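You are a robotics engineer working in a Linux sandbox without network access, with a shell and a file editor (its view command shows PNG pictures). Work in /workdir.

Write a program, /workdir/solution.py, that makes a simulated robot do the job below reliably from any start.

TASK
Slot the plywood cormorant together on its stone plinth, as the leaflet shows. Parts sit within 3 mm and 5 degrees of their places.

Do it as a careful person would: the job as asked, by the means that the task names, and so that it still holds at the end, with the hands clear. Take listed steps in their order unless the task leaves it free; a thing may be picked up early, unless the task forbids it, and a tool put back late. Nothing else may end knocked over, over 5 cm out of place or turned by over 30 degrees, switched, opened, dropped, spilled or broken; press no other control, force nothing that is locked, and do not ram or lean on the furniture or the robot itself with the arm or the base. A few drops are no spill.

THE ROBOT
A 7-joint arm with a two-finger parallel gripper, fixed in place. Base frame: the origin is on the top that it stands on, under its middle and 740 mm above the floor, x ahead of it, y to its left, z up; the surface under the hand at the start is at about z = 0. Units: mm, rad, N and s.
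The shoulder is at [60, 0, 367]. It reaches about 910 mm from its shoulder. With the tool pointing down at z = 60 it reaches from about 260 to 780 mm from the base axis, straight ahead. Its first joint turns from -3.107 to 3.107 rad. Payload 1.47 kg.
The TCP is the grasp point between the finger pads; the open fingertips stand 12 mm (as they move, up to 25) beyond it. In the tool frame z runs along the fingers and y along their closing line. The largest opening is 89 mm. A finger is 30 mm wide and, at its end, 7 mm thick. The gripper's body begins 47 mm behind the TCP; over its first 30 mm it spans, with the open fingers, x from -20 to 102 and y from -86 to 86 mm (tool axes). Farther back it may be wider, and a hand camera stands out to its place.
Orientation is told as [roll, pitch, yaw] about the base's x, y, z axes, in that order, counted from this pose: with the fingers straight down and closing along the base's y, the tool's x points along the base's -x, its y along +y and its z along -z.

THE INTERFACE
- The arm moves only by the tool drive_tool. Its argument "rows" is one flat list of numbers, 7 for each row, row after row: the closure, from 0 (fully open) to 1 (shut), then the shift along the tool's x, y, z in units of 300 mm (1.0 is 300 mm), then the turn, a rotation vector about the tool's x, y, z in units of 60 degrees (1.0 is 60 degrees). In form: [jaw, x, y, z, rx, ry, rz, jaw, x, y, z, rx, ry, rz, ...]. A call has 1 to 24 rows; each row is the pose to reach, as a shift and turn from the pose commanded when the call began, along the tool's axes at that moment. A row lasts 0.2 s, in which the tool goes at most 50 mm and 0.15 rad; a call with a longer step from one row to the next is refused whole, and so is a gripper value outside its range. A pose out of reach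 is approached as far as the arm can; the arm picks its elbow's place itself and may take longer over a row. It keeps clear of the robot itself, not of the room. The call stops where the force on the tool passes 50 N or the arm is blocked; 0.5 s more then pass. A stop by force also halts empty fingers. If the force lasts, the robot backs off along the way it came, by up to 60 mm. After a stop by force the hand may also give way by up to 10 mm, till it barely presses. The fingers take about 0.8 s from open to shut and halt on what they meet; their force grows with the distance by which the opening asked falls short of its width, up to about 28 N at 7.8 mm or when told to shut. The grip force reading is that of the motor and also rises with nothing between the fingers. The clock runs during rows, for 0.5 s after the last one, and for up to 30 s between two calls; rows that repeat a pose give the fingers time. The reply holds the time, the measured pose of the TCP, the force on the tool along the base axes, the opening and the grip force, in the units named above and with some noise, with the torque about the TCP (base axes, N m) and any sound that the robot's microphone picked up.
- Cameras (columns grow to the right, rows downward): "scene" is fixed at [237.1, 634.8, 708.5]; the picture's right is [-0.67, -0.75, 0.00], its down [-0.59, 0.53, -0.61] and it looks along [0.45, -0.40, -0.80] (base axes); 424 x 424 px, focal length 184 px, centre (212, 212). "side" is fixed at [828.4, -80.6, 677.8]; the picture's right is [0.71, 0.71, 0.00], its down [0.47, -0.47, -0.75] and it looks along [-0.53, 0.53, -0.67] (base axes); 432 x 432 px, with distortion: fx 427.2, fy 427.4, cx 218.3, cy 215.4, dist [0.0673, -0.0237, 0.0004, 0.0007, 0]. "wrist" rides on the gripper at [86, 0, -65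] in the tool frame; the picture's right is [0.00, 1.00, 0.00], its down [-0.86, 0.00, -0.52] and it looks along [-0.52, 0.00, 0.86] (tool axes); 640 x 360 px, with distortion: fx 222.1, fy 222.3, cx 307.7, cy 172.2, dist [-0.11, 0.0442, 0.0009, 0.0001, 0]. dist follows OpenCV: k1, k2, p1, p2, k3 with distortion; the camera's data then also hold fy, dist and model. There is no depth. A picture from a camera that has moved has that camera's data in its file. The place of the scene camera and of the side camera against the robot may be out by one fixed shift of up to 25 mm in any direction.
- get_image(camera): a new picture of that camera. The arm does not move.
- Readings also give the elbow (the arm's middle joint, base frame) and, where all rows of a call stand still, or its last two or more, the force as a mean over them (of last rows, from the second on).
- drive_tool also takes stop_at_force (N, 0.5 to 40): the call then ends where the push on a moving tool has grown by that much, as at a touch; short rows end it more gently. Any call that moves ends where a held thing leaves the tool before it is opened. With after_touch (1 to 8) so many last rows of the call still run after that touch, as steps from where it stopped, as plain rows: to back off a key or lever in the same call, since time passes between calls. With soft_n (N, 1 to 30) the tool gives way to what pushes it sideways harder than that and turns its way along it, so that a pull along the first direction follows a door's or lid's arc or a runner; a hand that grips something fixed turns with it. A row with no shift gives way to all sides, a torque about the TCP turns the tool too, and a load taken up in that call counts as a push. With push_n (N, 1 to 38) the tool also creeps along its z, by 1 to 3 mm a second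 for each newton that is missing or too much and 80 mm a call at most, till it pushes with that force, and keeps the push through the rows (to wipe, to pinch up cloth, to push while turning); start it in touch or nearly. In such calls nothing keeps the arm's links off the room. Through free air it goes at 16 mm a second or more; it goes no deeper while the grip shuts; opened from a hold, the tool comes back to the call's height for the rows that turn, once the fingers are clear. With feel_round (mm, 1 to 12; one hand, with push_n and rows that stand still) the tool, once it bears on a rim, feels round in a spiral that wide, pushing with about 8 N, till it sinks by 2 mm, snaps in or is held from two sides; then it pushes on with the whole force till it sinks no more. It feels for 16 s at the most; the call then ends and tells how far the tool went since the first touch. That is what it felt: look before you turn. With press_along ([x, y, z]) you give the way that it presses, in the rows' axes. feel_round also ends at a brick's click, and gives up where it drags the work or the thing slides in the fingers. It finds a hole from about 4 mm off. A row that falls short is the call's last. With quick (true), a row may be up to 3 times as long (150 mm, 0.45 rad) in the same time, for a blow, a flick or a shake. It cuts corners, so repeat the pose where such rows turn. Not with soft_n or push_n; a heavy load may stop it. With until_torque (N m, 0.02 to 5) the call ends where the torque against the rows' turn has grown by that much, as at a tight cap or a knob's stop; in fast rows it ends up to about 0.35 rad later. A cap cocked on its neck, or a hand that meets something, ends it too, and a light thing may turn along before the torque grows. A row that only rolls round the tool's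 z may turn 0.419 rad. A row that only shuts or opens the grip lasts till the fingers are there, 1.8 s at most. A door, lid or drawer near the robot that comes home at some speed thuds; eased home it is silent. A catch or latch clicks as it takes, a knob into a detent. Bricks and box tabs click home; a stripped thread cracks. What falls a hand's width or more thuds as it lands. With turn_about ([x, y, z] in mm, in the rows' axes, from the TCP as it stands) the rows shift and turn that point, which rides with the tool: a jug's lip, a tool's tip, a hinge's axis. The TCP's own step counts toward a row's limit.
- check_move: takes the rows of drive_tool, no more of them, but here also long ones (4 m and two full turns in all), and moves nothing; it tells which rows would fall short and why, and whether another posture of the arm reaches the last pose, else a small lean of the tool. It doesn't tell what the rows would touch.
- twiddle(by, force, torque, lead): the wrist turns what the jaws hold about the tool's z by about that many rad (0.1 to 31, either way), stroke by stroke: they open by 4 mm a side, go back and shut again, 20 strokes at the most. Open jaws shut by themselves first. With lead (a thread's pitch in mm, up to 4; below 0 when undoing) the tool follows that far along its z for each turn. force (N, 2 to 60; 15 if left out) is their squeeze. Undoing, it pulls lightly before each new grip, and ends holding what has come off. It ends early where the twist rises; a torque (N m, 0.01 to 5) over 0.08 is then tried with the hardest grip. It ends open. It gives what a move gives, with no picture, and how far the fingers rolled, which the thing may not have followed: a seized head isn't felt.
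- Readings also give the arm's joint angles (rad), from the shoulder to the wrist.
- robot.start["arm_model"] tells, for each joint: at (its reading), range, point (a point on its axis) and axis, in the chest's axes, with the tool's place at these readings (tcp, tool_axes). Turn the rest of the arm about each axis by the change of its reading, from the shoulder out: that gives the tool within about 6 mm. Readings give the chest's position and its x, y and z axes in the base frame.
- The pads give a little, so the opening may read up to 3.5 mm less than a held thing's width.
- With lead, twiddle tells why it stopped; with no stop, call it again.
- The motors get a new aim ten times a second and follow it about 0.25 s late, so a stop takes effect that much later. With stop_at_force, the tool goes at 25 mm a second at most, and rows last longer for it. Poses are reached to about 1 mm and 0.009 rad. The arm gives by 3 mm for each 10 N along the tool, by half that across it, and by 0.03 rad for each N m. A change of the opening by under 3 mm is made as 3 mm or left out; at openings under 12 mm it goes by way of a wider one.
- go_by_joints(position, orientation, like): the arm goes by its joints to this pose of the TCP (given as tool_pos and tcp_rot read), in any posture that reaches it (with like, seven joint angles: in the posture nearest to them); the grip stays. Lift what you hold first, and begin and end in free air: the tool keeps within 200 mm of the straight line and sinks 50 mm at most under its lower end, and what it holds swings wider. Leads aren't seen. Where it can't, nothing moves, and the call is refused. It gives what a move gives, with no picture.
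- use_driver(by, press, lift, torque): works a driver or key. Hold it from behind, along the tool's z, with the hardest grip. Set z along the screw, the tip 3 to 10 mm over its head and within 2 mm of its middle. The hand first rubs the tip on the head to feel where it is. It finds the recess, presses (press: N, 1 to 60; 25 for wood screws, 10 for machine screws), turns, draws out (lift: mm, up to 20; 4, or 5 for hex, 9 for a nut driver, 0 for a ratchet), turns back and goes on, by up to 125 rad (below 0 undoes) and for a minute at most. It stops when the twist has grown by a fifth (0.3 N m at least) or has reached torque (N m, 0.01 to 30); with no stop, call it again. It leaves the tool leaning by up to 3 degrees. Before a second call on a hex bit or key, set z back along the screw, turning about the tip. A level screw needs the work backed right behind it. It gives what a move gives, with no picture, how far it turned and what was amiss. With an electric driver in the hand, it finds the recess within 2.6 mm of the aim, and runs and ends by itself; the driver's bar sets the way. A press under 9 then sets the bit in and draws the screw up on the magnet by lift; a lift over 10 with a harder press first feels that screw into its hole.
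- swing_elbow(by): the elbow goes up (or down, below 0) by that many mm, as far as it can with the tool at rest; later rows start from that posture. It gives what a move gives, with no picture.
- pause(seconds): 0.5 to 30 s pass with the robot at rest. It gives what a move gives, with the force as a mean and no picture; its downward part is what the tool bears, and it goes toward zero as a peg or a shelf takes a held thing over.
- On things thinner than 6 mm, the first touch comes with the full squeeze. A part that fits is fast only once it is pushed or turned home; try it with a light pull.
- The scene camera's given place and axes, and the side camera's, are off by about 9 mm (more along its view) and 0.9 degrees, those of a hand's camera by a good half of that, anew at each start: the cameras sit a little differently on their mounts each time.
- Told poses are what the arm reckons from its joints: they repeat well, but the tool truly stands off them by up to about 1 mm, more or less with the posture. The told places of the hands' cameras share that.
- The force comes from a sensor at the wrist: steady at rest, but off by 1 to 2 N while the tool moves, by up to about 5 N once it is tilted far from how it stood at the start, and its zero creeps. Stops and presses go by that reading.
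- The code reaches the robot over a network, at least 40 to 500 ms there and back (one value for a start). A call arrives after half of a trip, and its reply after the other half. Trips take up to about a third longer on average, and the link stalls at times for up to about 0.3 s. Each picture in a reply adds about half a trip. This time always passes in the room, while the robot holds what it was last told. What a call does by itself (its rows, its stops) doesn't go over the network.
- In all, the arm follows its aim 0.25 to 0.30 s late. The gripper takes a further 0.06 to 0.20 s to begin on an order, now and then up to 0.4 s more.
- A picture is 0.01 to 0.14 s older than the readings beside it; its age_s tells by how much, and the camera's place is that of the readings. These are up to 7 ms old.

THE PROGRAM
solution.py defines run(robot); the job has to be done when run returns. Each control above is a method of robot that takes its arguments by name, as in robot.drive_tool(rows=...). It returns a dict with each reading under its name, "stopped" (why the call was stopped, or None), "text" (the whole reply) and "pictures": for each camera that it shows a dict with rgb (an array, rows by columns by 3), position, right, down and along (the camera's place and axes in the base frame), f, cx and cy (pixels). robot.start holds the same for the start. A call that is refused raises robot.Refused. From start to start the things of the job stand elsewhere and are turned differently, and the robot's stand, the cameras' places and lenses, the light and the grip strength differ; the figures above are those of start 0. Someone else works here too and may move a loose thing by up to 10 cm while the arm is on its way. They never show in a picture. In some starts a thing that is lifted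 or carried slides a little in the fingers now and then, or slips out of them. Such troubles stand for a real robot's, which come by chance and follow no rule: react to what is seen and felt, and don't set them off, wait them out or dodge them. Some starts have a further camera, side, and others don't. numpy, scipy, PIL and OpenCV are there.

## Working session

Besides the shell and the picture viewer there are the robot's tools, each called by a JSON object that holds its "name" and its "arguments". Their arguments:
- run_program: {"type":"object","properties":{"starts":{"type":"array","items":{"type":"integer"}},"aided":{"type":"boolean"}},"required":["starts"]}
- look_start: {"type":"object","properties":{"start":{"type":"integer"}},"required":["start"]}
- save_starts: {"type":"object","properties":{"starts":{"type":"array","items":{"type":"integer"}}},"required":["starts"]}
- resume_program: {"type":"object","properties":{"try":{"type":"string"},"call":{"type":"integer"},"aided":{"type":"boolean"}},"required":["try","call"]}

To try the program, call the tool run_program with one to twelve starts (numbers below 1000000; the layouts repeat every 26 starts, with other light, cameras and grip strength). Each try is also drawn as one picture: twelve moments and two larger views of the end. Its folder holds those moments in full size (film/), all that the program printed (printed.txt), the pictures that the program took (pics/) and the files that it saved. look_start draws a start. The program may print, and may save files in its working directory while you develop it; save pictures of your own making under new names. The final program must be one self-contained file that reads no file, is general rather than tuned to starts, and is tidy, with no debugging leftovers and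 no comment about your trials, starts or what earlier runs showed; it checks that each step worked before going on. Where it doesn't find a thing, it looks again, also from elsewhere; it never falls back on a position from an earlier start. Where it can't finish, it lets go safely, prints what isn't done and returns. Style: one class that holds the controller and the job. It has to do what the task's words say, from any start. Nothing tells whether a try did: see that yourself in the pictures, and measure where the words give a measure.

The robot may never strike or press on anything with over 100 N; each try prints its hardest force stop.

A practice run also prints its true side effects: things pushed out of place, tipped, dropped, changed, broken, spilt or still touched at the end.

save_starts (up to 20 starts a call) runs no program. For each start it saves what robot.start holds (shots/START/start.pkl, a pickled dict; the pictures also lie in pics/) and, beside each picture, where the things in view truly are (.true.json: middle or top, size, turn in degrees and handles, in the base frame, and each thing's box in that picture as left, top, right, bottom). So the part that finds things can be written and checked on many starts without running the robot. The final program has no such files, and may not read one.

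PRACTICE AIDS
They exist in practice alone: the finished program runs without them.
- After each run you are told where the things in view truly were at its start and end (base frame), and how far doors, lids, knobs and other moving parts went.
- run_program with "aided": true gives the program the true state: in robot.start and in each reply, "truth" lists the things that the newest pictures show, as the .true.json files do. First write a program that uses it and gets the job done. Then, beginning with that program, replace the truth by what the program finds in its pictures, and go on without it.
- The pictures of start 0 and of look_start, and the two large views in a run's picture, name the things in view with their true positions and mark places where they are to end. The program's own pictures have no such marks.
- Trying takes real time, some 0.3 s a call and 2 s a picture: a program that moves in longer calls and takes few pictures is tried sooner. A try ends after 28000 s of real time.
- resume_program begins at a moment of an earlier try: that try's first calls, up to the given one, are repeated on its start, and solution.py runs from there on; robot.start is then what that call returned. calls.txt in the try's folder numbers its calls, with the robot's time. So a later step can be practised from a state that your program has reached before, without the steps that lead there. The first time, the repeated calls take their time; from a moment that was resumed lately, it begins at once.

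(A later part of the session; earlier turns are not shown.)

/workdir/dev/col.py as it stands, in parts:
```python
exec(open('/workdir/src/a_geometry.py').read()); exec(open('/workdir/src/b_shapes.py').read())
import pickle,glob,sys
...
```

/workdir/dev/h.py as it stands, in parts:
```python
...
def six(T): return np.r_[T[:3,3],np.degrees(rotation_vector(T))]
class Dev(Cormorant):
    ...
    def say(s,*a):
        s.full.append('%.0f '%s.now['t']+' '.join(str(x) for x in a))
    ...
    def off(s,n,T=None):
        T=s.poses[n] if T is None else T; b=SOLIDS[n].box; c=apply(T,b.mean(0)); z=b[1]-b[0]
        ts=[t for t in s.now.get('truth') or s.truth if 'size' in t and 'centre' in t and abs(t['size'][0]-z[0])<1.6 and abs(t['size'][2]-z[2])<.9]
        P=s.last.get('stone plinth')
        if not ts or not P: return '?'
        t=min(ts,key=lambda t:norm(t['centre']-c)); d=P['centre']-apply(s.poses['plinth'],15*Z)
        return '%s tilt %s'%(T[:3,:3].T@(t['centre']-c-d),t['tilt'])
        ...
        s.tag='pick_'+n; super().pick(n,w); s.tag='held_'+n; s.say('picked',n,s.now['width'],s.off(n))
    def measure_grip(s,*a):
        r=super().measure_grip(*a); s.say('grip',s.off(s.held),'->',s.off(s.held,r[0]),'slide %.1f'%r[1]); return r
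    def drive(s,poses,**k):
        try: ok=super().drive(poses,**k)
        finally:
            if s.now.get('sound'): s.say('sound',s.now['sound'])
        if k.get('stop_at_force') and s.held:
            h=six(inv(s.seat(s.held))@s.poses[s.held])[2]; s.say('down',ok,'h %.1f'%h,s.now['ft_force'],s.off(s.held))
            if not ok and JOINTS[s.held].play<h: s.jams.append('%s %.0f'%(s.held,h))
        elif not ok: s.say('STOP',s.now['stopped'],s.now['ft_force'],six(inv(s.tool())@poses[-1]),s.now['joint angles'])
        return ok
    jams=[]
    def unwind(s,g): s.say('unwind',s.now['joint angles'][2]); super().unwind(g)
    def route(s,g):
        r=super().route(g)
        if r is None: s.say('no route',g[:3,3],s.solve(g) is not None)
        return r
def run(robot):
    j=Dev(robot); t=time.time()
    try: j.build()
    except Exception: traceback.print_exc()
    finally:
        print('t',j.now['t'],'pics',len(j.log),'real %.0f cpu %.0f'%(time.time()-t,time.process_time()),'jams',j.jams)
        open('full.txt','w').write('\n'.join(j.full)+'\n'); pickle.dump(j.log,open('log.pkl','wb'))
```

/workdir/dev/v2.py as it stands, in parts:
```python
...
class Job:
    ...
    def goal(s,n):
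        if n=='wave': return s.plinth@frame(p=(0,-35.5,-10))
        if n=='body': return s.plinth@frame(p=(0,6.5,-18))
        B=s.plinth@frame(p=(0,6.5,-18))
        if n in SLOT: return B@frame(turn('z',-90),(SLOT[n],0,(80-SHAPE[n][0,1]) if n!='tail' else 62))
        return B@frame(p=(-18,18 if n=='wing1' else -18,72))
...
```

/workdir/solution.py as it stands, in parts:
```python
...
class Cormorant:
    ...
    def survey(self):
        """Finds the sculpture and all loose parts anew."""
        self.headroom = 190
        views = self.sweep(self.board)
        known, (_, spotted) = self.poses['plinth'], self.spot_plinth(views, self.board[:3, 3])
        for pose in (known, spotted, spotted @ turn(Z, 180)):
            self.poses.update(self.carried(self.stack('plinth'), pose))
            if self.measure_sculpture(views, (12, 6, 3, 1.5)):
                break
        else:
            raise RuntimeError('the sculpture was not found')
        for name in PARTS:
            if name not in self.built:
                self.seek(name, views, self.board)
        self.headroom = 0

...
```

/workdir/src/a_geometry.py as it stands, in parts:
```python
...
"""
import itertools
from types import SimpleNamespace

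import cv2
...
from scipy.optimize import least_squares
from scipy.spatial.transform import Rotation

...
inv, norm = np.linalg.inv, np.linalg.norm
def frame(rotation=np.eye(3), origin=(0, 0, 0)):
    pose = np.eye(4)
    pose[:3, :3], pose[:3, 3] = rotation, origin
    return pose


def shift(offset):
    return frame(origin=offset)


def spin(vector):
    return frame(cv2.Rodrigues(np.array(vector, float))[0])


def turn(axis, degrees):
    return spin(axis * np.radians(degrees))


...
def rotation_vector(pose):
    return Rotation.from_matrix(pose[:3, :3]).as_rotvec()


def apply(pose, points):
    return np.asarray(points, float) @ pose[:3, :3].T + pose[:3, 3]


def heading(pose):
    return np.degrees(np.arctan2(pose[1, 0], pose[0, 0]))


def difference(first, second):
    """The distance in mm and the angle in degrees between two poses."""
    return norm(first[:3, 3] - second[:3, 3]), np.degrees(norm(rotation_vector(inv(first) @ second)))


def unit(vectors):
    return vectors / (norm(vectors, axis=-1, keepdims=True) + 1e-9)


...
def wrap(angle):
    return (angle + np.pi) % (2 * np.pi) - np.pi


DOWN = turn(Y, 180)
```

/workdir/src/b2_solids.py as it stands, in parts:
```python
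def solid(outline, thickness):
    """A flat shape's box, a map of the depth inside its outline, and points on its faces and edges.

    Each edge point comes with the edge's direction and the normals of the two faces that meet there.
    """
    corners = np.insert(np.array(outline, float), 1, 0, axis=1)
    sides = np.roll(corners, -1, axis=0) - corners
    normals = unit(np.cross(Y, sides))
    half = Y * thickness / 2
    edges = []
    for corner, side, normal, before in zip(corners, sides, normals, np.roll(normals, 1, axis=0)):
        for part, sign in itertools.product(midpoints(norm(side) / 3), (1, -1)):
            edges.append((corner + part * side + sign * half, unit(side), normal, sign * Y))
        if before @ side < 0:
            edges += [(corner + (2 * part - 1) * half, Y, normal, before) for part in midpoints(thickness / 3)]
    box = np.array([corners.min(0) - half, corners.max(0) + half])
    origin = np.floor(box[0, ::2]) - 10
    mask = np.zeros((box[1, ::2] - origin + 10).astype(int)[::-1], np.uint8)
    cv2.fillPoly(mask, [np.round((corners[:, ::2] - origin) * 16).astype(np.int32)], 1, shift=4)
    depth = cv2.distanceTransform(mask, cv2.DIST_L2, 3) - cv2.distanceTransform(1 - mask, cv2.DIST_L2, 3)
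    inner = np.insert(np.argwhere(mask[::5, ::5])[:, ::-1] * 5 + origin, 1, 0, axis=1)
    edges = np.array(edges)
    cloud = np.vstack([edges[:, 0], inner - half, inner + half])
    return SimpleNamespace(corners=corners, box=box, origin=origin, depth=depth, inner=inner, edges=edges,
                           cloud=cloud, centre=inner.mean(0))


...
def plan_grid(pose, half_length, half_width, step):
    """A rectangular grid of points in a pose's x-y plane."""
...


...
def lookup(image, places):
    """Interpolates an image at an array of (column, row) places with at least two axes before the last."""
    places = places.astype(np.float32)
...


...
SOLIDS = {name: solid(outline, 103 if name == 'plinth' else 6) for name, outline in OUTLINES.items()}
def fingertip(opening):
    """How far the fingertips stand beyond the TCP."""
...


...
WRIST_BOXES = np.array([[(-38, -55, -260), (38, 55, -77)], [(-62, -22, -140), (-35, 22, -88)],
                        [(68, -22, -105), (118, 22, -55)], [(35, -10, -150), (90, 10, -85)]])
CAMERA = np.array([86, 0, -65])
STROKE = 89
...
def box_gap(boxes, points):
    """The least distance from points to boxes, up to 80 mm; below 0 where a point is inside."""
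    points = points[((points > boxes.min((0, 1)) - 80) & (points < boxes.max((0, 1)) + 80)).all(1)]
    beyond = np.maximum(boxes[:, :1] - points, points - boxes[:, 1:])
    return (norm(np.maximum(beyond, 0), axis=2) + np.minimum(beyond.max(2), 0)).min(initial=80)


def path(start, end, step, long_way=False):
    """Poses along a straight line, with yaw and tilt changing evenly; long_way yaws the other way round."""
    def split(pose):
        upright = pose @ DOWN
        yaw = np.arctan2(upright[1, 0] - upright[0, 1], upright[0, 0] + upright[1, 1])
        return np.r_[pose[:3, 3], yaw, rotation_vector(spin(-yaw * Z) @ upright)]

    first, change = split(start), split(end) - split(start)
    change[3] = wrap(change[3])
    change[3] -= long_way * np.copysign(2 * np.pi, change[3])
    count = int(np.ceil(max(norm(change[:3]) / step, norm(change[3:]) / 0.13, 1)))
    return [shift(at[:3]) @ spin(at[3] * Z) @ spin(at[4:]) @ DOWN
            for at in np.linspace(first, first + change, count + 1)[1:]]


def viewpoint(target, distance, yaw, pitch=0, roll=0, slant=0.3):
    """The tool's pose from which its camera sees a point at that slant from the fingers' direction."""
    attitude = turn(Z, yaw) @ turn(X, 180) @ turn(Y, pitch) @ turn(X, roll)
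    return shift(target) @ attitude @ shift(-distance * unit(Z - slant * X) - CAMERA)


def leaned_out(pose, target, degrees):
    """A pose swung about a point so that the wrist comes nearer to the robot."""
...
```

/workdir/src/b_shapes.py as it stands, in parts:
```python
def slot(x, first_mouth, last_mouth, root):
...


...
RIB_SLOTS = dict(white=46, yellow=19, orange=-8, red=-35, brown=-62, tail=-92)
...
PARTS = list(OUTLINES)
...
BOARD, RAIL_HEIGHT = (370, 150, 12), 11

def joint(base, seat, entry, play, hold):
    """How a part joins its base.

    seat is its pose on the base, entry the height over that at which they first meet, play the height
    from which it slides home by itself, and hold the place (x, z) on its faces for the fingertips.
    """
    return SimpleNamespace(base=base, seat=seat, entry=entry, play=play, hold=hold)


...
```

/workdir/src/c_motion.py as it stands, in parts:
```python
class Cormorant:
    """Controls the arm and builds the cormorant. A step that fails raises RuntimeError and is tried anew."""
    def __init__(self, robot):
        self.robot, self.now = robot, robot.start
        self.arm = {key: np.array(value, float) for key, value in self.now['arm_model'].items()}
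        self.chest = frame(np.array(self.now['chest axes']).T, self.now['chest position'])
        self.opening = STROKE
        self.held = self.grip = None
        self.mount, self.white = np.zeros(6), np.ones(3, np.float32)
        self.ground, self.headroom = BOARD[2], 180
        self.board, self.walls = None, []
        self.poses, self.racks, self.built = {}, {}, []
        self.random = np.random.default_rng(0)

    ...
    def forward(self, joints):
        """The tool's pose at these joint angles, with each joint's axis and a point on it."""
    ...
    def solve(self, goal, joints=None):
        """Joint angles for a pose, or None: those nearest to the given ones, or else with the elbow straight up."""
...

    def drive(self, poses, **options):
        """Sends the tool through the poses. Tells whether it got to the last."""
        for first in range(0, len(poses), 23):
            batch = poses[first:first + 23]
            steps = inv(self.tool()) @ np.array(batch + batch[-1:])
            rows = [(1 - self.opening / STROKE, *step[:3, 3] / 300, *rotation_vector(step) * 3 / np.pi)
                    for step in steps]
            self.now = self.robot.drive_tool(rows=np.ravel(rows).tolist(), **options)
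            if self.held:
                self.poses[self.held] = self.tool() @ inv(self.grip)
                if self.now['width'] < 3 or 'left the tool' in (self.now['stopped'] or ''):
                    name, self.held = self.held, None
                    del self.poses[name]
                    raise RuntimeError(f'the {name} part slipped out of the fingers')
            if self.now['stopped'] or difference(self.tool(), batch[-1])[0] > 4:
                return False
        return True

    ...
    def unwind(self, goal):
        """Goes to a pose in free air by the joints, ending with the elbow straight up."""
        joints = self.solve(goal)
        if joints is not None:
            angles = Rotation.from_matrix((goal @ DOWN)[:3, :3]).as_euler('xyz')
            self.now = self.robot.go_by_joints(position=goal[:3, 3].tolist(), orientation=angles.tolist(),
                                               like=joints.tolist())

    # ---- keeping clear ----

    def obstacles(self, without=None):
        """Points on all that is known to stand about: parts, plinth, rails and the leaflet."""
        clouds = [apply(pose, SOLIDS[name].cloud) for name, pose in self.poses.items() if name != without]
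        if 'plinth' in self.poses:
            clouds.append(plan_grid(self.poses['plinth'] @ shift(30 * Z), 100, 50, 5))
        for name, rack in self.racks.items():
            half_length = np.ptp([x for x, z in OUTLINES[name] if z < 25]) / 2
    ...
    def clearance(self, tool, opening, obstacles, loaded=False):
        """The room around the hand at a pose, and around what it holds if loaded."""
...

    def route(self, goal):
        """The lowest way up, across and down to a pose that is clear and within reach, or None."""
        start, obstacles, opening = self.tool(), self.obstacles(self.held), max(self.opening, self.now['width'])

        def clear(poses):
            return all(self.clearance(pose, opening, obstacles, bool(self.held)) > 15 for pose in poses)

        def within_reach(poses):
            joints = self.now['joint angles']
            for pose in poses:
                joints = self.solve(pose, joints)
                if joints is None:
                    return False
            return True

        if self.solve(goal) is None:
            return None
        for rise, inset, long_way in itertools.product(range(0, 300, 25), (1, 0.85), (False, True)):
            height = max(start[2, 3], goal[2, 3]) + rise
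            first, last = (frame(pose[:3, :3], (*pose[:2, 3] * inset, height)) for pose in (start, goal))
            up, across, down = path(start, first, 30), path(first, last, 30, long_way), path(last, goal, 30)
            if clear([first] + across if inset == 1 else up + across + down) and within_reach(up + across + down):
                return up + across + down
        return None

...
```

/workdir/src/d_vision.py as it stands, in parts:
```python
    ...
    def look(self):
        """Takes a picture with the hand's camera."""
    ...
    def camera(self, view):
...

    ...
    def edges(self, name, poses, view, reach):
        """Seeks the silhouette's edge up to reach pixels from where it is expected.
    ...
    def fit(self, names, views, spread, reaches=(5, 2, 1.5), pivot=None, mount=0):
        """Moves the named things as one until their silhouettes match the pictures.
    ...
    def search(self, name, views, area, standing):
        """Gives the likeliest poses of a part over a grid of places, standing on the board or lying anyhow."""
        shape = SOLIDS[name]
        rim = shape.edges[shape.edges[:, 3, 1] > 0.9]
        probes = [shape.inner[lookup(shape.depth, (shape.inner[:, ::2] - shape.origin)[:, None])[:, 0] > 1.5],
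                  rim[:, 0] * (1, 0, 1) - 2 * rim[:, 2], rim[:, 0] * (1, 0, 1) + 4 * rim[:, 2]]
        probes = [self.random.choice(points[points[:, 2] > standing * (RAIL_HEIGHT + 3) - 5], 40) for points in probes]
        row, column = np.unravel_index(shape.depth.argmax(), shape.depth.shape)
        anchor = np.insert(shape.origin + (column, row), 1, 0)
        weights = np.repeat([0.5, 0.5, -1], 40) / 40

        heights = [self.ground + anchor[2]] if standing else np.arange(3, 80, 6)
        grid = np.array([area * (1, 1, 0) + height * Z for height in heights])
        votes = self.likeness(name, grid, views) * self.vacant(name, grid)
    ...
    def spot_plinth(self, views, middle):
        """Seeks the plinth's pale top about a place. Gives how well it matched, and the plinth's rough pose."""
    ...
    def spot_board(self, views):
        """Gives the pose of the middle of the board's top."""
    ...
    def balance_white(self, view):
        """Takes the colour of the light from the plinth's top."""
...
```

View /workdir/runs/014_start7/film.png

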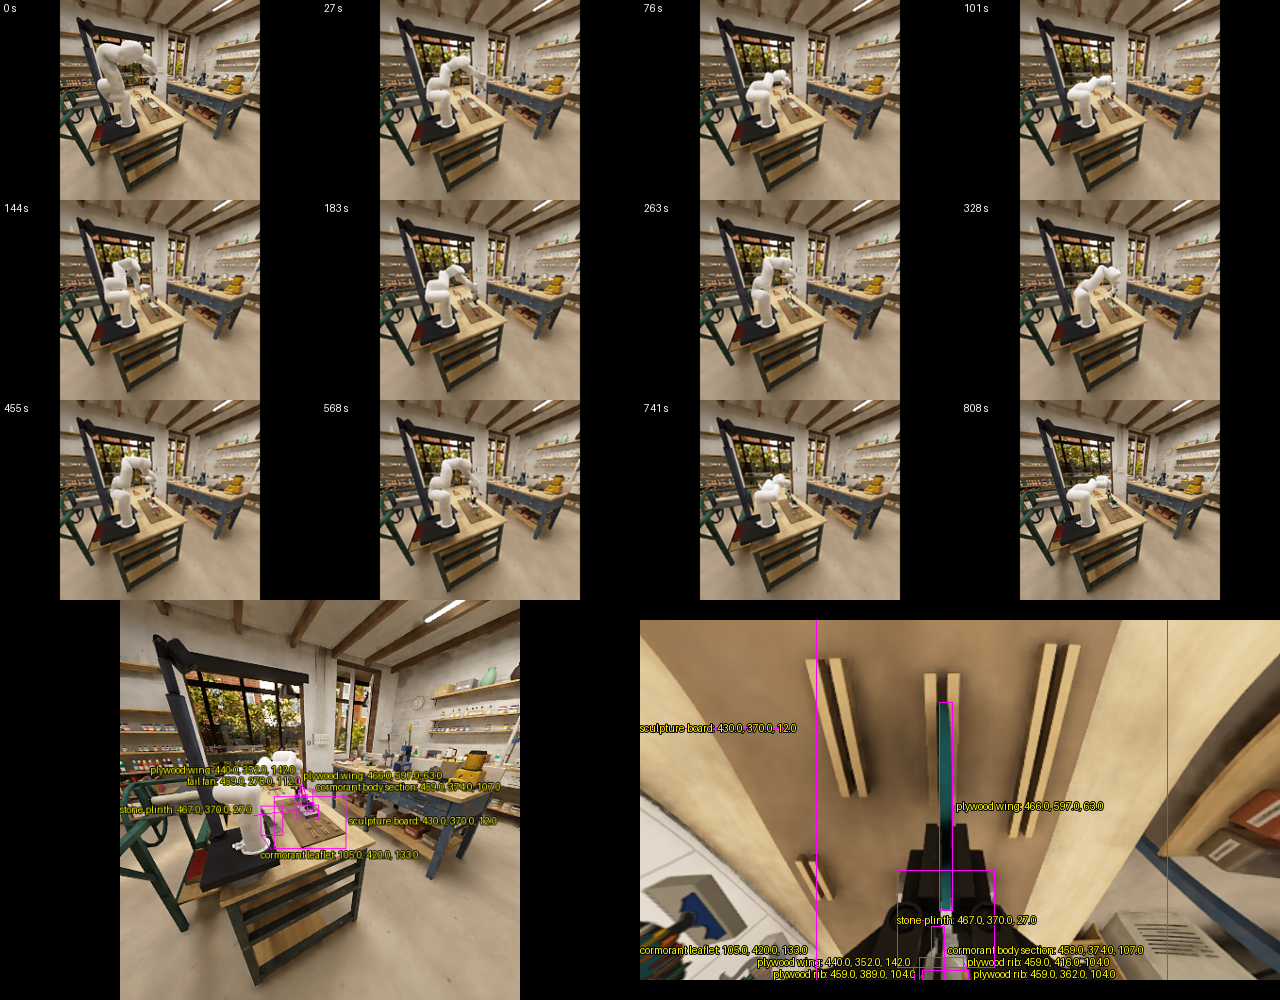

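```bash
cd /workdir && python - <<'E'
p='src/b_shapes.py'; s=open(p).read()
s=s[:s.index("def joint(")]+'''def joint(base, seat, entry, play, push, hold=None):
    """How a part goes into a slot.

    seat is its pose on the base, entry the height over that at which they first meet, play the height from
    which it slides home by itself, push the force (N) that it may take and hold the fingertips' place (x, z).
    """
    return SimpleNamespace(base=base, seat=seat, entry=entry, play=play, push=push, hold=hold)


def rib_seat(name, height):
    return shift((RIB_SLOTS[name], 0, height)) @ turn(Z, -90)


JOINTS = dict(
    wave=joint('plinth', shift((0, -35.5, 20)), 10, 6.5, 9, (0, 20)),
    body=joint('plinth', shift((0, 6.5, 12)), 18, 9, 10, (5, 78)),
    white=joint('body', rib_seat('white', 58.5), 43, 13, 4, (22, 13.5)),
    yellow=joint('body', rib_seat('yellow', 54), 51, 19, 5, (0, 37)),
    orange=joint('body', rib_seat('orange', 52), 53, 19, 5, (0, 41)),
    red=joint('body', rib_seat('red', 55), 48, 19, 5, (0, 35)),
    brown=joint('body', rib_seat('brown', 61.5), 35, 14, 4, (0, 25)),
    tail=joint('body', rib_seat('tail', 62), 29, 9, 4, (0, 33)),
    wing1=joint('orange', inv(rib_seat('orange', 52)) @ shift((-18, 18, 72)), 33, 8, 5, (-8, 54)),
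    wing2=joint('orange', inv(rib_seat('orange', 52)) @ shift((-18, -18, 72)), 33, 8, 5, (-8, 54)),
)
INTO_RACK = joint('board', None, RAIL_HEIGHT, 6, 4)
ONTO_BOARD = joint('board', None, 10, 15, 4)
'''
open(p,'w').write(s)

p='src/b2_solids.py'; s=open(p).read()
s=s.replace("""                        [(68, -22, -105), (118, 22, -55)], [(35, -10, -150), (90, 10, -85)]])""","""                        [(68, -22, -105), (118, 22, -55)], [(35, -10, -150), (90, 10, -85)],
                        [(-80, -80, -310), (80, 80, -200)]])""")
s=s.replace("up to 80 mm","up to 30 mm").replace("boxes.min((0, 1)) - 80","boxes.min((0, 1)) - 30").replace("boxes.max((0, 1)) + 80","boxes.max((0, 1)) + 30").replace("initial=80","initial=30")
a=s.index("def path("); b=s.index("def viewpoint(")
s=s[:a]+'''def path(start, end, step):
    """Poses at even steps along a straight line."""
    offset, twist = end[:3, 3] - start[:3, 3], rotation_vector(inv(start) @ end)
    count = int(np.ceil(max(norm(offset) / step, norm(twist) / 0.1, 1)))
    return [shift(part * offset) @ start @ spin(part * twist) for part in np.arange(1, count + 1) / count]


'''+s[b:]
s=s.replace("""    return SimpleNamespace(corners=corners, box=box, origin=origin, depth=depth, inner=inner, edges=edges,
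                           cloud=cloud, centre=inner.mean(0))""","""    rim = edges[edges[:, 3, 1] > 0.9]
    return SimpleNamespace(box=box, origin=origin, depth=depth, inner=inner, edges=edges, cloud=cloud,
                           rim=rim[:, 0] - half, normals=rim[:, 2], centre=inner.mean(0))""")
open(p,'w').write(s)

p='src/d_vision.py'; s=open(p).read()
s=s.replace("""        rim = shape.edges[shape.edges[:, 3, 1] > 0.9]
""","").replace("rim[:, 0] * (1, 0, 1) - 2 * rim[:, 2], rim[:, 0] * (1, 0, 1) + 4 * rim[:, 2]]","shape.rim - 2 * shape.normals, shape.rim + 4 * shape.normals]")
open(p,'w').write(s)

p='src/c_motion.py'; s=open(p).read()
a=s.index("    def drive(self"); b=s.index("    # ---- keeping clear")
s=s[:a]+'''    def take(self, reply):
        """Keeps a reply's readings, and track of the held part."""
        self.now = reply
        if self.held:
            self.poses[self.held] = self.tool() @ inv(self.grip)
            if reply['width'] < 3 or 'left the tool' in (reply['stopped'] or ''):
                name, self.held = self.held, None
                del self.poses[name]
                raise RuntimeError(f'the {name} part slipped out of the fingers')

    def drive(self, goal, step, **options):
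        """Moves the tool in a straight line, by that many mm a row. Tells whether it got there."""
        poses = path(self.tool(), goal, step)
        for first in range(0, len(poses), 23):
            batch = poses[first:first + 23]
            rows = [(1 - self.opening / STROKE, *change[:3, 3] / 300, *rotation_vector(change) * 3 / np.pi)
                    for change in inv(self.tool()) @ np.array(batch + batch[-1:])]
            self.take(self.robot.drive_tool(rows=np.ravel(rows).tolist(), **options))
            if self.now['stopped'] or difference(self.tool(), batch[-1])[0] > 4:
                return False
        return True

    def move(self, goal, step=30, **options):
        if not self.drive(goal, step, **options):
            raise RuntimeError(f'the arm stopped short ({self.now["stopped"]})')

    def settle(self, goal):
        """Moves to a pose and corrects until the readings agree with it."""
        for _ in range(3):
            distance, angle = difference(self.tool(), goal)
            if distance > 0.5 or angle > 0.3:
                self.move(goal, 15)

    def swing(self, goal, joints):
        """Goes through free air by the joints."""
        angles = Rotation.from_matrix((goal @ DOWN)[:3, :3]).as_euler('xyz')
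        self.take(self.robot.go_by_joints(position=goal[:3, 3].tolist(), orientation=angles.tolist(),
                                          like=joints.tolist()))
        if self.now['stopped']:
            raise RuntimeError(f'the arm stopped short ({self.now["stopped"]})')

    def set_fingers(self, opening):
        self.opening = opening
        change = [1 - opening / STROKE] + [0] * 6
        self.take(self.robot.drive_tool(rows=change * 2))

'''+s[b:]
s=s[:s.index("    def route(self")]+'''    def route(self, goal, opening):
        """The lowest clear way to a pose, or None: up to one gate, by the joints to another, and down."""
        start, obstacles = self.tool(), self.obstacles(self.held)

        def clear(poses, opening):
            return all(self.clearance(pose, opening, obstacles, bool(self.held)) > 18 for pose in poses)

        def gate(end, height, opening, like=None):
            for inset in (1, 0.88, 0.76):
                pose = frame(end[:3, :3], (*end[:2, 3] * inset, max(height, end[2, 3])))
                joints = self.solve(pose, like)
                if joints is not None and clear(path(end, pose, 20)[-1 if inset == 1 else 1:], opening):
                    return pose, joints
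            return None, None

        for height in np.arange(min(start[2, 3], goal[2, 3]), 460, 20):
            first, begin = gate(start, height, self.now['width'], self.now['joint angles'])
            last, end = gate(goal, height, opening)
            if first is not None and last is not None:
                count = int(abs(end - begin).max() / 0.04) + 2
                if clear((self.forward(joints)[0] for joints in np.linspace(begin, end, count)), opening):
                    return first, last, end
        return None

    def travel(self, goal, opening):
        """Takes the hand to a pose, to arrive that far open, if there is a way. Tells whether there was."""
        route = self.solve(goal) is not None and self.route(goal, self.now['width'] if self.held else opening)
        if route:
            first, last, joints = route
            if difference(self.tool(), first)[0] > 1:
                self.move(first)
            if opening != self.opening:
                self.set_fingers(opening)
            self.swing(last, joints)
            if difference(last, goal)[0] > 1:
                self.move(goal)
        return bool(route)
'''
open(p,'w').write(s)
E
cat > src/b4_grips.py <<'E'


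def flips(name):
    """The turns that leave a part looking the same."""
    return [turn(Z, 0), turn(Z, 180)] if name in RIB_SLOTS or name == 'wave' else [turn(Z, 0)]


# A grip is a cost, the tool's pose in the part's frame, and the opening before and after it.

def top_grips(name):
    """Grips on the faces that leave the part's slots and foot free."""
    x, z = JOINTS[name].hold
    best = 16 if name == 'white' else 0
    for flip, side, lean in itertools.product(flips(name)[:1 + bool(x)], (0, 180), range(-56, 57, 8)):
        tips = flip @ shift((x, 0, z + 15 * abs(np.sin(np.radians(lean))))) @ turn(Y, lean) @ turn(Z, side)
        yield 0.2 * abs(lean - best), tips @ DOWN @ shift(-fingertip(6) * Z), 16


def face_grips(name):
    """Grips on the faces from all round the rim."""
    shape = SOLIDS[name]
    for point, side, lean in itertools.product(shape.rim[::4], (0, 180), (0, -25, 25)):
        x, _, z = point - shape.centre
        tips = shift(point) @ turn(Y, np.degrees(np.arctan2(x, z)) + lean) @ turn(Z, side) @ shift(-15 * Z)
        if lookup(shape.depth, apply(tips, [[5 * Z]])[..., ::2] - shape.origin) > 4:
            yield 4 + 0.1 * abs(lean) + 0.05 * np.hypot(x, z), tips @ DOWN @ shift(-fingertip(6) * Z), 20


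def edge_grips(name):
    """Grips on opposite points of the rim. Where the tool is tilted, the fingertips' corners hold the part."""
    shape = SOLIDS[name]
    normals = unit(gaussian_filter1d(shape.normals, 1, axis=0, mode='wrap'))
    chords = shape.rim[:, None] - shape.rim
    widths, squareness = norm(chords, axis=2), (unit(chords) * normals[:, None]).sum(2)
    slopes = np.degrees(np.arccos(np.clip(np.minimum(squareness, squareness.T), -1, 1)))
    taken = set()
    for one, other in sorted(np.argwhere((slopes < 24) & (widths > 15) & (widths < 82)), key=lambda at: slopes[*at]):
        middle, across = (shape.rim[one] + shape.rim[other]) / 2, unit(chords[one, other])
        cell = (*np.round(middle / 8), *np.round(across * 3))
        if cell not in taken:
            taken.add(cell)
            cost = 0.2 * slopes[one, other] + 0.05 * norm(np.cross(shape.centre - middle, across))
            for up, tilt in itertools.product((Y, -Y), (0, -25, 25, -32, 32, -50, 50, -56, 56, -62, 62)):
                tips = frame(np.array([np.cross(up, across), across, -up]).T, middle - 2.5 * up) @ turn(Y, tilt)
                grip = tips @ shift((15 * np.sign(tilt), 0, -fingertip(widths[one, other])))
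                yield cost + 0.03 * abs(tilt), grip, min(widths[one, other] + 12, STROKE)
E
cat > src/e_job.py <<'E'

    # ---- finding things ----

    def tour(self, poses):
        """Takes a picture from each of the poses that can be reached."""
        for pose in poses:
            if self.travel(pose, STROKE):
                yield self.look()

    def overview(self):
        """Looks over the table from high up until the plinth shows. Gives that picture."""
        for azimuth, pitch in itertools.product((25, -20, 70), (-25, -5)):
            self.drive(shift((410 - self.tool()[2, 3]) * Z) @ self.tool(), 30)
            pose = shift(60 * X) @ turn(Z, azimuth) @ shift((400, 0, 430)) @ turn(Y, pitch) @ turn(X, 180)
            self.swing(pose, self.solve(pose))
            view = self.look()
            score, plinth = self.spot_plinth([view], self.camera(view)[:3, 3])
            if score > 0.6:
                self.poses['plinth'] = plinth
                return view
        raise RuntimeError('the plinth is not to be seen')

    def sweep(self, middle):
        """Pictures of the board from above its four quarters, from slightly different places each time."""
        views = []
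        for x, y in np.array(((-180, -80), (180, -80), (180, 80), (-180, 80))) + self.random.uniform(-20, 20, (4, 2)):
            over = [middle @ shift((x * inset, y, 260)) @ turn(Z, yaw * np.sign(y)) @ turn(X, 180)
                    for inset in (1, 0.5) for yaw in (90, -90)]
            views += itertools.islice(self.tour(over), 1)
        return views

    def explore(self):
        """Finds the plinth, calibrates the hand's camera on it, and finds the board, the parts and their racks."""
        views = [self.overview()]
        self.balance_white(views[0])
        plinth = self.poses['plinth']
        self.walls = [plinth @ turn(Z, side) @ shift(195 * Y) for side in (0, 180)]
        azimuth = np.degrees(np.arctan2(plinth[1, 3], plinth[0, 3] - 60))
        views += self.tour(viewpoint(apply(plinth, 30 * Z), distance, azimuth + yaw, pitch, roll)
                           for distance, yaw, pitch, roll in ((320, 135, 0, 0), (300, 90, 10, 20), (290, 45, -20, 0),
                                                              (310, -45, 0, -20), (290, -90, -20, 0),
                                                              (310, -135, 10, 0)))
        views += self.sweep(plinth)
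        poses, support = self.fit(['plinth'], views, (10, 10, 3, 0, 0, 5), (10, 6, 3, 1.5), mount=(6, 6, 6, 1, 1, 1))
        if support < 0.75:
            raise RuntimeError('the plinth could not be measured')
        self.poses.update(poses)
        self.ground, board = poses['plinth'][2, 3], self.spot_board(views)
        for name in PARTS:
            self.seek(name, views, board)
        if 'body' not in self.poses:
            raise RuntimeError('the body was not found')
        behind = apply(inv(board), self.poses['body'][:3, 3])[1] > 0
        self.walls = [board @ turn(Z, 0 if behind else 180) @ shift((BOARD[1] + 10) * Y)]
        self.racks = {name: self.poses[name] for name in PARTS if name in self.poses and self.standing(name)}
        self.board, self.headroom = board, 0

    def survey(self):
        """Finds the sculpture and all loose parts anew."""
        self.headroom = 190
        views = self.sweep(self.board)
        known, (_, spotted) = self.poses['plinth'], self.spot_plinth(views, self.board[:3, 3])
        for pose in (known, spotted, spotted @ turn(Z, 180)):
            self.poses.update(self.carried(self.stack('plinth'), pose))
            if self.measure_sculpture(views, (12, 6, 3, 1.5)):
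                break
        else:
            self.poses.update(self.carried(self.stack('plinth'), known))
            raise RuntimeError('the sculpture was not found')
        for name in PARTS:
            if name not in self.built:
                self.seek(name, views, self.board)
        self.headroom = 0

    def seek(self, name, views, board):
        """Finds a loose part in the pictures, or forgets its pose."""
        if name in self.poses and self.measure(name, views):
            return
        for standing in (True, False):
            self.poses.pop(name, None)
            area = plan_grid(board, *np.add(BOARD[:2], 0 if standing else 150), 4)
            for _, self.poses[name] in self.search(name, views, area, standing)[:3]:
                if self.measure(name, views):
                    return
        self.poses.pop(name, None)

    def standing(self, name):
        return self.poses[name][2, 2] > 0.97 and abs(self.poses[name][2, 3] - self.ground) < 4

    def measure(self, name, views):
        """Corrects the pose of a loose part from pictures. Tells whether they show it there."""
        pose, centre = self.poses[name], shift(SOLIDS[name].centre)
        free, support = self.fit([name], views, (4, 4, 4, 5, 5, 5), pivot=pose @ centre)
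        if self.standing(name):
            self.poses[name] = shift((*pose[:2, 3], self.ground)) @ turn(Z, heading(pose))
            upright, upright_support = self.fit([name], views, (5, 5, 0.5, 0, 0, 5))
            if upright_support > max(0.4, support - 0.08):
                self.poses[name] = shift((self.ground - upright[name][2, 3]) * Z) @ upright[name]
                return True
        self.poses[name] = free[name] if support > 0.4 else pose
        return support > 0.4

    def close_looks(self, name):
        """Takes pictures of a thing from nearby, one after another from different sides."""
        pose, obstacles = self.poses[name], self.obstacles()
        target = apply(pose, SOLIDS[name].centre)
        yaws = list(heading(pose) + np.arange(45, 360, 90))
        while yaws:
            yaw = min(yaws, key=lambda yaw: abs(wrap(np.radians(yaw - heading(self.tool())))))
            yaws.remove(yaw)
            poses = (leaned_out(viewpoint(target, distance, yaw, slant=0.6), target, lean)
                     for lean in (0, 15, 30) for distance in range(190, 300, 25))
            roomy = (pose for pose in poses if self.clearance(pose, STROKE, obstacles) > 22 and self.strain([pose]) < 3)
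            yield from itertools.islice(self.tour(roomy), 1)

    def locate(self, name):
        """Measures a loose part from nearby; searches the table if it is not where it was."""
        for _ in range(2):
            views = []
            for view in self.close_looks(name) if name in self.poses else ():
                views.append(view)
                if len(views) > 1 and self.measure(name, views):
                    return
            self.survey()
        raise RuntimeError(f'the {name} part was not found')

    # ---- the sculpture ----

    def stack(self, base):
        """A thing and all that has been built onto it."""
        return [base] + [name for part in self.built if JOINTS[part].base == base for name in self.stack(part)]

    def carried(self, names, pose):
        """The poses of things when the first goes to that pose and the rest go along."""
        return {name: pose @ inv(self.poses[names[0]]) @ self.poses[name] for name in names}

    def seat(self, name):
        return self.poses[JOINTS[name].base] @ JOINTS[name].seat

    def measure_sculpture(self, views, reaches=(5, 2, 1.5)):
        """Corrects the sculpture's place, and its lean in the joints. Tells whether the pictures show it there."""
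        poses, support = self.fit(self.stack('plinth'), views, (5, 5, 1, 0, 0, 3), reaches)
        if support < 0.5:
            return False
        self.poses.update(poses)
        if 'body' in self.built:
            self.poses.update(self.fit(self.stack('body'), views, (0.5, 0.3, 0.5, 1, 0, 0.3), (3, 1.5))[0])
        for base in ('plinth', 'body')[:1 + ('body' in self.built)]:
            height = self.ground if base == 'plinth' else self.seat(base)[2, 3]
            level = shift((height - self.poses[base][2, 3]) * Z)
            self.poses.update(self.carried(self.stack(base), level @ self.poses[base]))
        return True

    def inspect(self, name):
        """Tells whether a part is seen to sit in its seat, and counts it as built if so."""
        views, centre = [], shift(SOLIDS[name].centre)
        for view in self.close_looks(name):
            views.append(view)
            if len(views) > 1 and self.measure_sculpture(views):
                seat = self.poses[name] = self.seat(name)
                poses, support = self.fit([name], views, (2, 2, 3, 2, 2, 2), pivot=seat @ centre)
                distance, angle = difference(seat @ centre, poses[name] @ centre)
                if support > 0.4 and distance < 2.5 and angle < 4.5:
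                    self.built.append(name)
                    return True
        return False

    # ---- choosing a grip ----

    def strain(self, poses):
        """A cost for nearing the wrist's or the elbow's limit at these poses; infinite if one is out of reach."""
        postures = [self.solve(pose) for pose in poses]
        if any(joints is None for joints in postures):
            return np.inf
        elbow, wrist = np.array(postures)[:, [3, 6]].T
        return 10 * max(0, 0.7 - elbow.min()) + 8 * max(0, abs(wrist).max() - 2.5) + 0.3 * np.ptp(wrist)

    def plan(self, name, pose, grips, seats, joint):
        """The best way to take a part from a pose to one of the seats, or None."""
        best, others = None, self.obstacles(name)
        around = np.vstack([others, apply(pose, SOLIDS[name].cloud)])

        def room(poses, opening, obstacles):
            gap = 5
            for tool in poses:
                gap = min(gap, self.clearance(tool, opening, obstacles))
                if gap < 0.5:
                    return np.inf
            return 2 * (5 - gap)

        for cost, grip, opening in sorted(grips, key=lambda grip: grip[0]):
            pick, places = pose @ grip, [(index, seat @ grip) for index, seat in enumerate(seats)]
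            places = [(index, place) for index, place in places if max(pick[2, 2], place[2, 2]) < -0.42]
            limit = best.cost if best else np.inf
            if places and cost < limit:
                cost += room((pick @ shift(-back * Z) for back in (0, 20, 45)), opening, around)
            for index, place in places if cost < limit else ():
                rise = 0
                while rise <= joint.play and (gap := self.clearance(shift(rise * Z) @ place, opening, others)) < 1.8:
                    rise += 2 - gap
                if rise <= joint.play:
                    stations = [shift(height * Z) @ place for height in (rise + 5, 30, 50, 70, 95)]
                    total = cost + 0.3 * rise + room(stations, opening, others)
                    total += self.strain([pick, pick @ shift(-45 * Z), shift(45 * Z) @ pick, place, stations[2]])
                    if total < (best.cost if best else np.inf):
                        best = SimpleNamespace(cost=total, grip=grip, opening=opening, index=index, rise=rise)
        return best

    def rack_seats(self, name):
        """Poses for a part in the empty racks that are long enough, its own first."""
        def empty(rack):
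            return all(norm(apply(pose, SOLIDS[other].centre)[:2] - rack[:2, 3]) > 35
                       for other, pose in self.poses.items() if other != name)

        racks = [rack for other, rack in sorted(self.racks.items(), key=lambda item: item[0] != name)
                 if empty(rack) and (other == name or name != 'body')]
        return [rack @ turn(Z, flip) for rack in racks[:4] for flip in (0, 180)]

    def free_places(self, name, attitude):
        """Poses for a part that rests on the board in an attitude, the roomiest first."""
        shape, obstacles = SOLIDS[name], self.obstacles(name)
        points = apply(attitude, shape.cloud - shape.centre)
        low = cKDTree(obstacles[obstacles[:, 2] < 150, :2])
        places = plan_grid(self.board, BOARD[0] - 40, BOARD[1] - 40, 15).reshape(-1, 3)
        room = low.query(places[:, None, :2] + points[::8, :2])[0].min(1)
        merit = np.minimum(room, 40) - 0.03 * abs(norm(places[:, :2], axis=1) - 480) + self.random.normal(0, 2, len(room))
        return [shift(place - points[:, 2].min() * Z) @ attitude @ shift(-shape.centre)
                for place in places[np.argsort(-merit)[:2]]]

    # ---- handling ----

    def pick(self, name, way):
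        """Takes a part and lifts it clear."""
        pose = self.poses[name] @ way.grip
        if not self.travel(pose @ shift(-45 * Z), way.opening):
            raise RuntimeError(f'there is no way to the {name} part')
        self.settle(pose @ shift(-28 * Z))
        if not self.drive(pose, 4, stop_at_force=5) and difference(self.tool(), pose)[0] > 3:
            raise RuntimeError(f'the fingers met something beside the {name} part')
        self.set_fingers(0)
        if not max(3, way.opening - 20) < self.now['width'] < way.opening - 3:
            raise RuntimeError(f'the fingers missed the {name} part')
        error = inv(self.tool()) @ pose
        self.held, self.grip = name, way.grip @ shift(-error[:3, 3] * (1, 0, 1))
        self.move(shift(45 * Z) @ self.tool(), 8)

    def release(self, opening):
        """Lets go and draws the fingers back."""
        self.held = None
        self.set_fingers(opening)
        self.drive(self.tool() @ shift(-45 * Z), 12)

    def measure_grip(self, view):
        """Gives how far the held part has surely slid down in the fingers; one held by its rim is measured anew."""
        name, tool = self.held, self.tool()
        if self.now['width'] > 10:
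            poses, support = self.fit([name], [view], (2, 1, 2, 3, 5, 3), (15, 8, 3, 1.5), pivot=tool)
            if support > 0.4:
                self.grip = inv(poses[name]) @ tool
            return 0
        poses, _ = self.fit([name], [view], (0, 0.5, 3, 0, 0, 0.2), (8, 3, 1.5), pivot=tool)
        return np.clip((self.poses[name] - poses[name])[2, 3] - 3, 0, 6)

    def lower(self, height, push):
        """Goes down to a height. After a touch the hand gives way, which leads it toward a slot's middle."""
        for turn_number in range(4):
            start = self.tool()
            if self.drive(shift((height - start[2, 3]) * Z) @ start, 1.5, stop_at_force=push):
                return
            if self.tool()[2, 3] < height + 2 or turn_number and start[2, 3] - self.tool()[2, 3] < 0.5:
                return

    def insert(self, way, seat, joint):
        """Lowers the held part into a slot and lets go; where it meets the rim, tries a little to each side.

        seat(view) gives the pose in which the part is to end.
        """
        if not self.travel(shift((joint.entry + 20) * Z) @ seat(None) @ self.grip, 0):
            raise RuntimeError(f'there is no way to carry the {self.held} part')
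        for x, y in ((0, 0), (0, 0), (1.5, 0), (-1.5, 0), (0, 1.2), (0, -1.2), (2.5, 0), (-2.5, 0)):
            view = self.look()
            slide = self.measure_grip(view)
            home = seat(view) @ shift((x, y, 0)) @ self.grip
            self.settle(shift((joint.entry + slide + 7) * Z) @ home)
            self.lower(home[2, 3] + way.rise, joint.push)
            height = self.tool()[2, 3] - home[2, 3]
            if height - slide < max(joint.play, way.rise + 1.5):
                self.release(way.opening)
                return
            self.move(shift((joint.entry + 20 - height) * Z) @ self.tool(), 6)
        raise RuntimeError(f'the {self.held} part does not go in')

    def fit_in(self, name, way):
        """Slots the held part into the sculpture, aiming anew by each picture."""
        def seat(view):
            if view:
                base = JOINTS[name].base
                names = ['orange', 'yellow', 'red'] if base == 'orange' else self.stack(base)
                poses, support = self.fit(names, [view], (0, 2, 0, 0, 0, 0.5 * (base == 'plinth')),
                                          pivot=self.seat(name))
                if support < 0.3:
                    self.headroom = 190
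                    raise RuntimeError('the sculpture is not where it was')
                self.poses.update(poses)
            return self.seat(name) @ flips(name)[way.index]

        self.insert(way, seat, JOINTS[name])

    def put_back(self):
        """Stands the held part in an empty rack, or else sets it down on the board."""
        name, opening = self.held, min(self.now['width'] + 10, STROKE)
        pose, grips = self.poses[name], [(0, self.grip, opening)]
        for seats, joint in ((self.rack_seats(name), INTO_RACK),
                             (self.free_places(name, frame(pose[:3, :3])), ONTO_BOARD)):
            way = self.plan(name, pose, grips, seats, joint)
            if way:
                self.insert(way, lambda view: seats[way.index], joint)
                return

    def transfer(self, name, grips, seats, joint):
        """Moves a part to one of the seats, if there is a way. Tells whether there was."""
        way = self.plan(name, self.poses[name], grips, seats, joint)
        if way:
            self.pick(name, way)
            self.insert(way, lambda view: seats[way.index], joint)
        return bool(way)

    def rescue(self, name):
        """Brings a part that cannot be fitted from where it is one step on: into a rack, or to a better place."""
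        pose, grips, racks = self.poses[name], [*face_grips(name), *edge_grips(name)], self.rack_seats(name)
        if name == 'wave' and abs(pose[2, 0]) < 0.9:
            racks += [rack @ shift((-12, 0, 75)) @ turn(Y, 90) for rack in racks]
        if self.transfer(name, grips, racks, INTO_RACK):
            return
        flat = turn(X, np.copysign(90, pose[2, 1]))
        for yaw in self.random.permutation(range(0, 360, 30)):
            for place in self.free_places(name, turn(Z, yaw) @ flat):
                if self.plan(name, place, grips, racks, INTO_RACK) and self.transfer(name, grips, [place], ONTO_BOARD):
                    return
        if not self.transfer(name, grips, self.free_places(name, frame(pose[:3, :3])), ONTO_BOARD):
            raise RuntimeError(f'the {name} part cannot be taken from where it is')

    # ---- the job ----

    def install(self, name):
        """One step toward bringing a part to its seat."""
        self.locate(name)
        seats = [self.seat(name) @ flip for flip in flips(name)]
        way = self.plan(name, self.poses[name], top_grips(name), seats, JOINTS[name])
        if not way:
            self.rescue(name)
            return
        self.pick(name, way)
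        self.fit_in(name, way)
        if not self.inspect(name):
            raise RuntimeError(f'the {name} part does not sit in its place')

    def step(self):
        if self.held:
            self.put_back()
        elif self.opening == 0:
            self.release(min(self.now['width'] + 10, STROKE))
        elif self.board is None:
            self.explore()
        elif self.headroom:
            self.survey()
        else:
            self.install(next(name for name in PARTS if name not in self.built))

    def build(self):
        steps = Counter()
        while len(self.built) < len(PARTS) and steps[len(self.built)] < 12:
            steps[len(self.built)] += 1
            try:
                self.step()
            except (RuntimeError, self.robot.Refused) as setback:
                print(f'Setback: {setback}.')
        missing = [name for name in PARTS if name not in self.built]
        print(f'Not done: {", ".join(missing)}.' if missing else 'The cormorant is complete.')


def run(robot):
    Cormorant(robot).build()
E
python - <<'E'
p='/workdir/src/a_geometry.py'; s=open(p).read()
s=s.replace("import itertools\n","import itertools\nfrom collections import Counter\n").replace("from scipy.spatial.transform","from scipy.spatial import cKDTree\nfrom scipy.spatial.transform")
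open(p,'w').write(s)
p='/workdir/src/e_job.py'; s=open(p).read()
s=s.replace("""                    self.headroom = 190
                    raise RuntimeError('the sculpture is not where it was')""","""                    self.doubt = True
                    raise RuntimeError('the sculpture is not where it was')""")
s=s.replace("        elif self.headroom:\n","        elif self.doubt:\n").replace("""        self.headroom = 190
        views = self.sweep""","""        self.doubt, self.headroom = True, 190
        views = self.sweep""").replace("""                self.seek(name, views, self.board)
        self.headroom = 0""","""                self.seek(name, views, self.board)
        self.doubt, self.headroom = False, 0""")
open(p,'w').write(s)
p='/workdir/src/c_motion.py'; s=open(p).read()
s=s.replace("self.board, self.walls = None, []","self.board, self.walls, self.doubt = None, [], False")
open(p,'w').write(s)
p='/workdir/dev/h.py'; s=open(p).read()
a=s.index("    def measure_grip"); b=s.index("def run(robot)")
s=s[:a]+'''    def measure_grip(s,*a):
        o=s.off(s.held); r=super().measure_grip(*a); s.say('grip',o,'->',s.off(s.held,s.tool()@inv(s.grip)),'slide %.1f'%r); return r
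    def take(s,r):
        if r.get('sound'): s.say('sound',r['sound'])
        if r['stopped'] and 'force' not in r['stopped'] and 'push' not in r['stopped']: s.say('stopped',r['stopped'][:80])
        super().take(r)
    def drive(s,g,step,**k):
        ok=super().drive(g,step,**k)
        if k.get('stop_at_force') and s.held:
            h=s.tool()[2,3]-g[2,3]; s.say('down',ok,'left %.1f'%h,s.now['ft_force'],s.off(s.held),(s.tool()-g)[:2,3])
            if not ok and h>2: s.jams.append('%s %.0f'%(s.held,h))
        elif not ok: s.say('STOP',s.now['stopped'],s.now['ft_force'],six(inv(s.tool())@g),s.now['joint angles'])
        return ok
    jams=[]
    def swing(s,g,q):
        t=s.now['t']; q0=s.now['joint angles']; super().swing(g,q); s.say('   swing dq %.2f t %.1f err %.2f'%(abs(q-q0).max(),s.now['t']-t,abs(q-s.now['joint angles']).max()),np.array(difference(g,s.tool())))
    def route(s,g,o):
        r=super().route(g,o)
        if r is None: s.say('no route',s.tool()[:3,3],g[:3,3])
        return r
    def step(s):
        try: super().step()
        except Exception as e: s.say('SETBACK',e); raise
'''+s[b:]
open(p,'w').write(s)
E
python dev/build.py h; python --version; cd dev; python - <<'E'
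from off import *
for n in PARTS:
    t=time.time(); print(n,len(list(top_grips(n))),len(list(face_grips(n))),len(list(edge_grips(n)))//22,'%.1f'%(time.time()-t))
E
```

```text
1179 lines
Python 3.13.15
wave 30 122 106 0.2
body 30 304 528 1.0
white 60 60 90 0.2
yellow 30 102 150 0.3
orange 30 108 194 0.3
red 30 92 132 0.2
brown 30 60 92 0.2
tail 30 86 106 0.2
wing1 30 180 242 0.4
wing2 30 180 242 0.4
```

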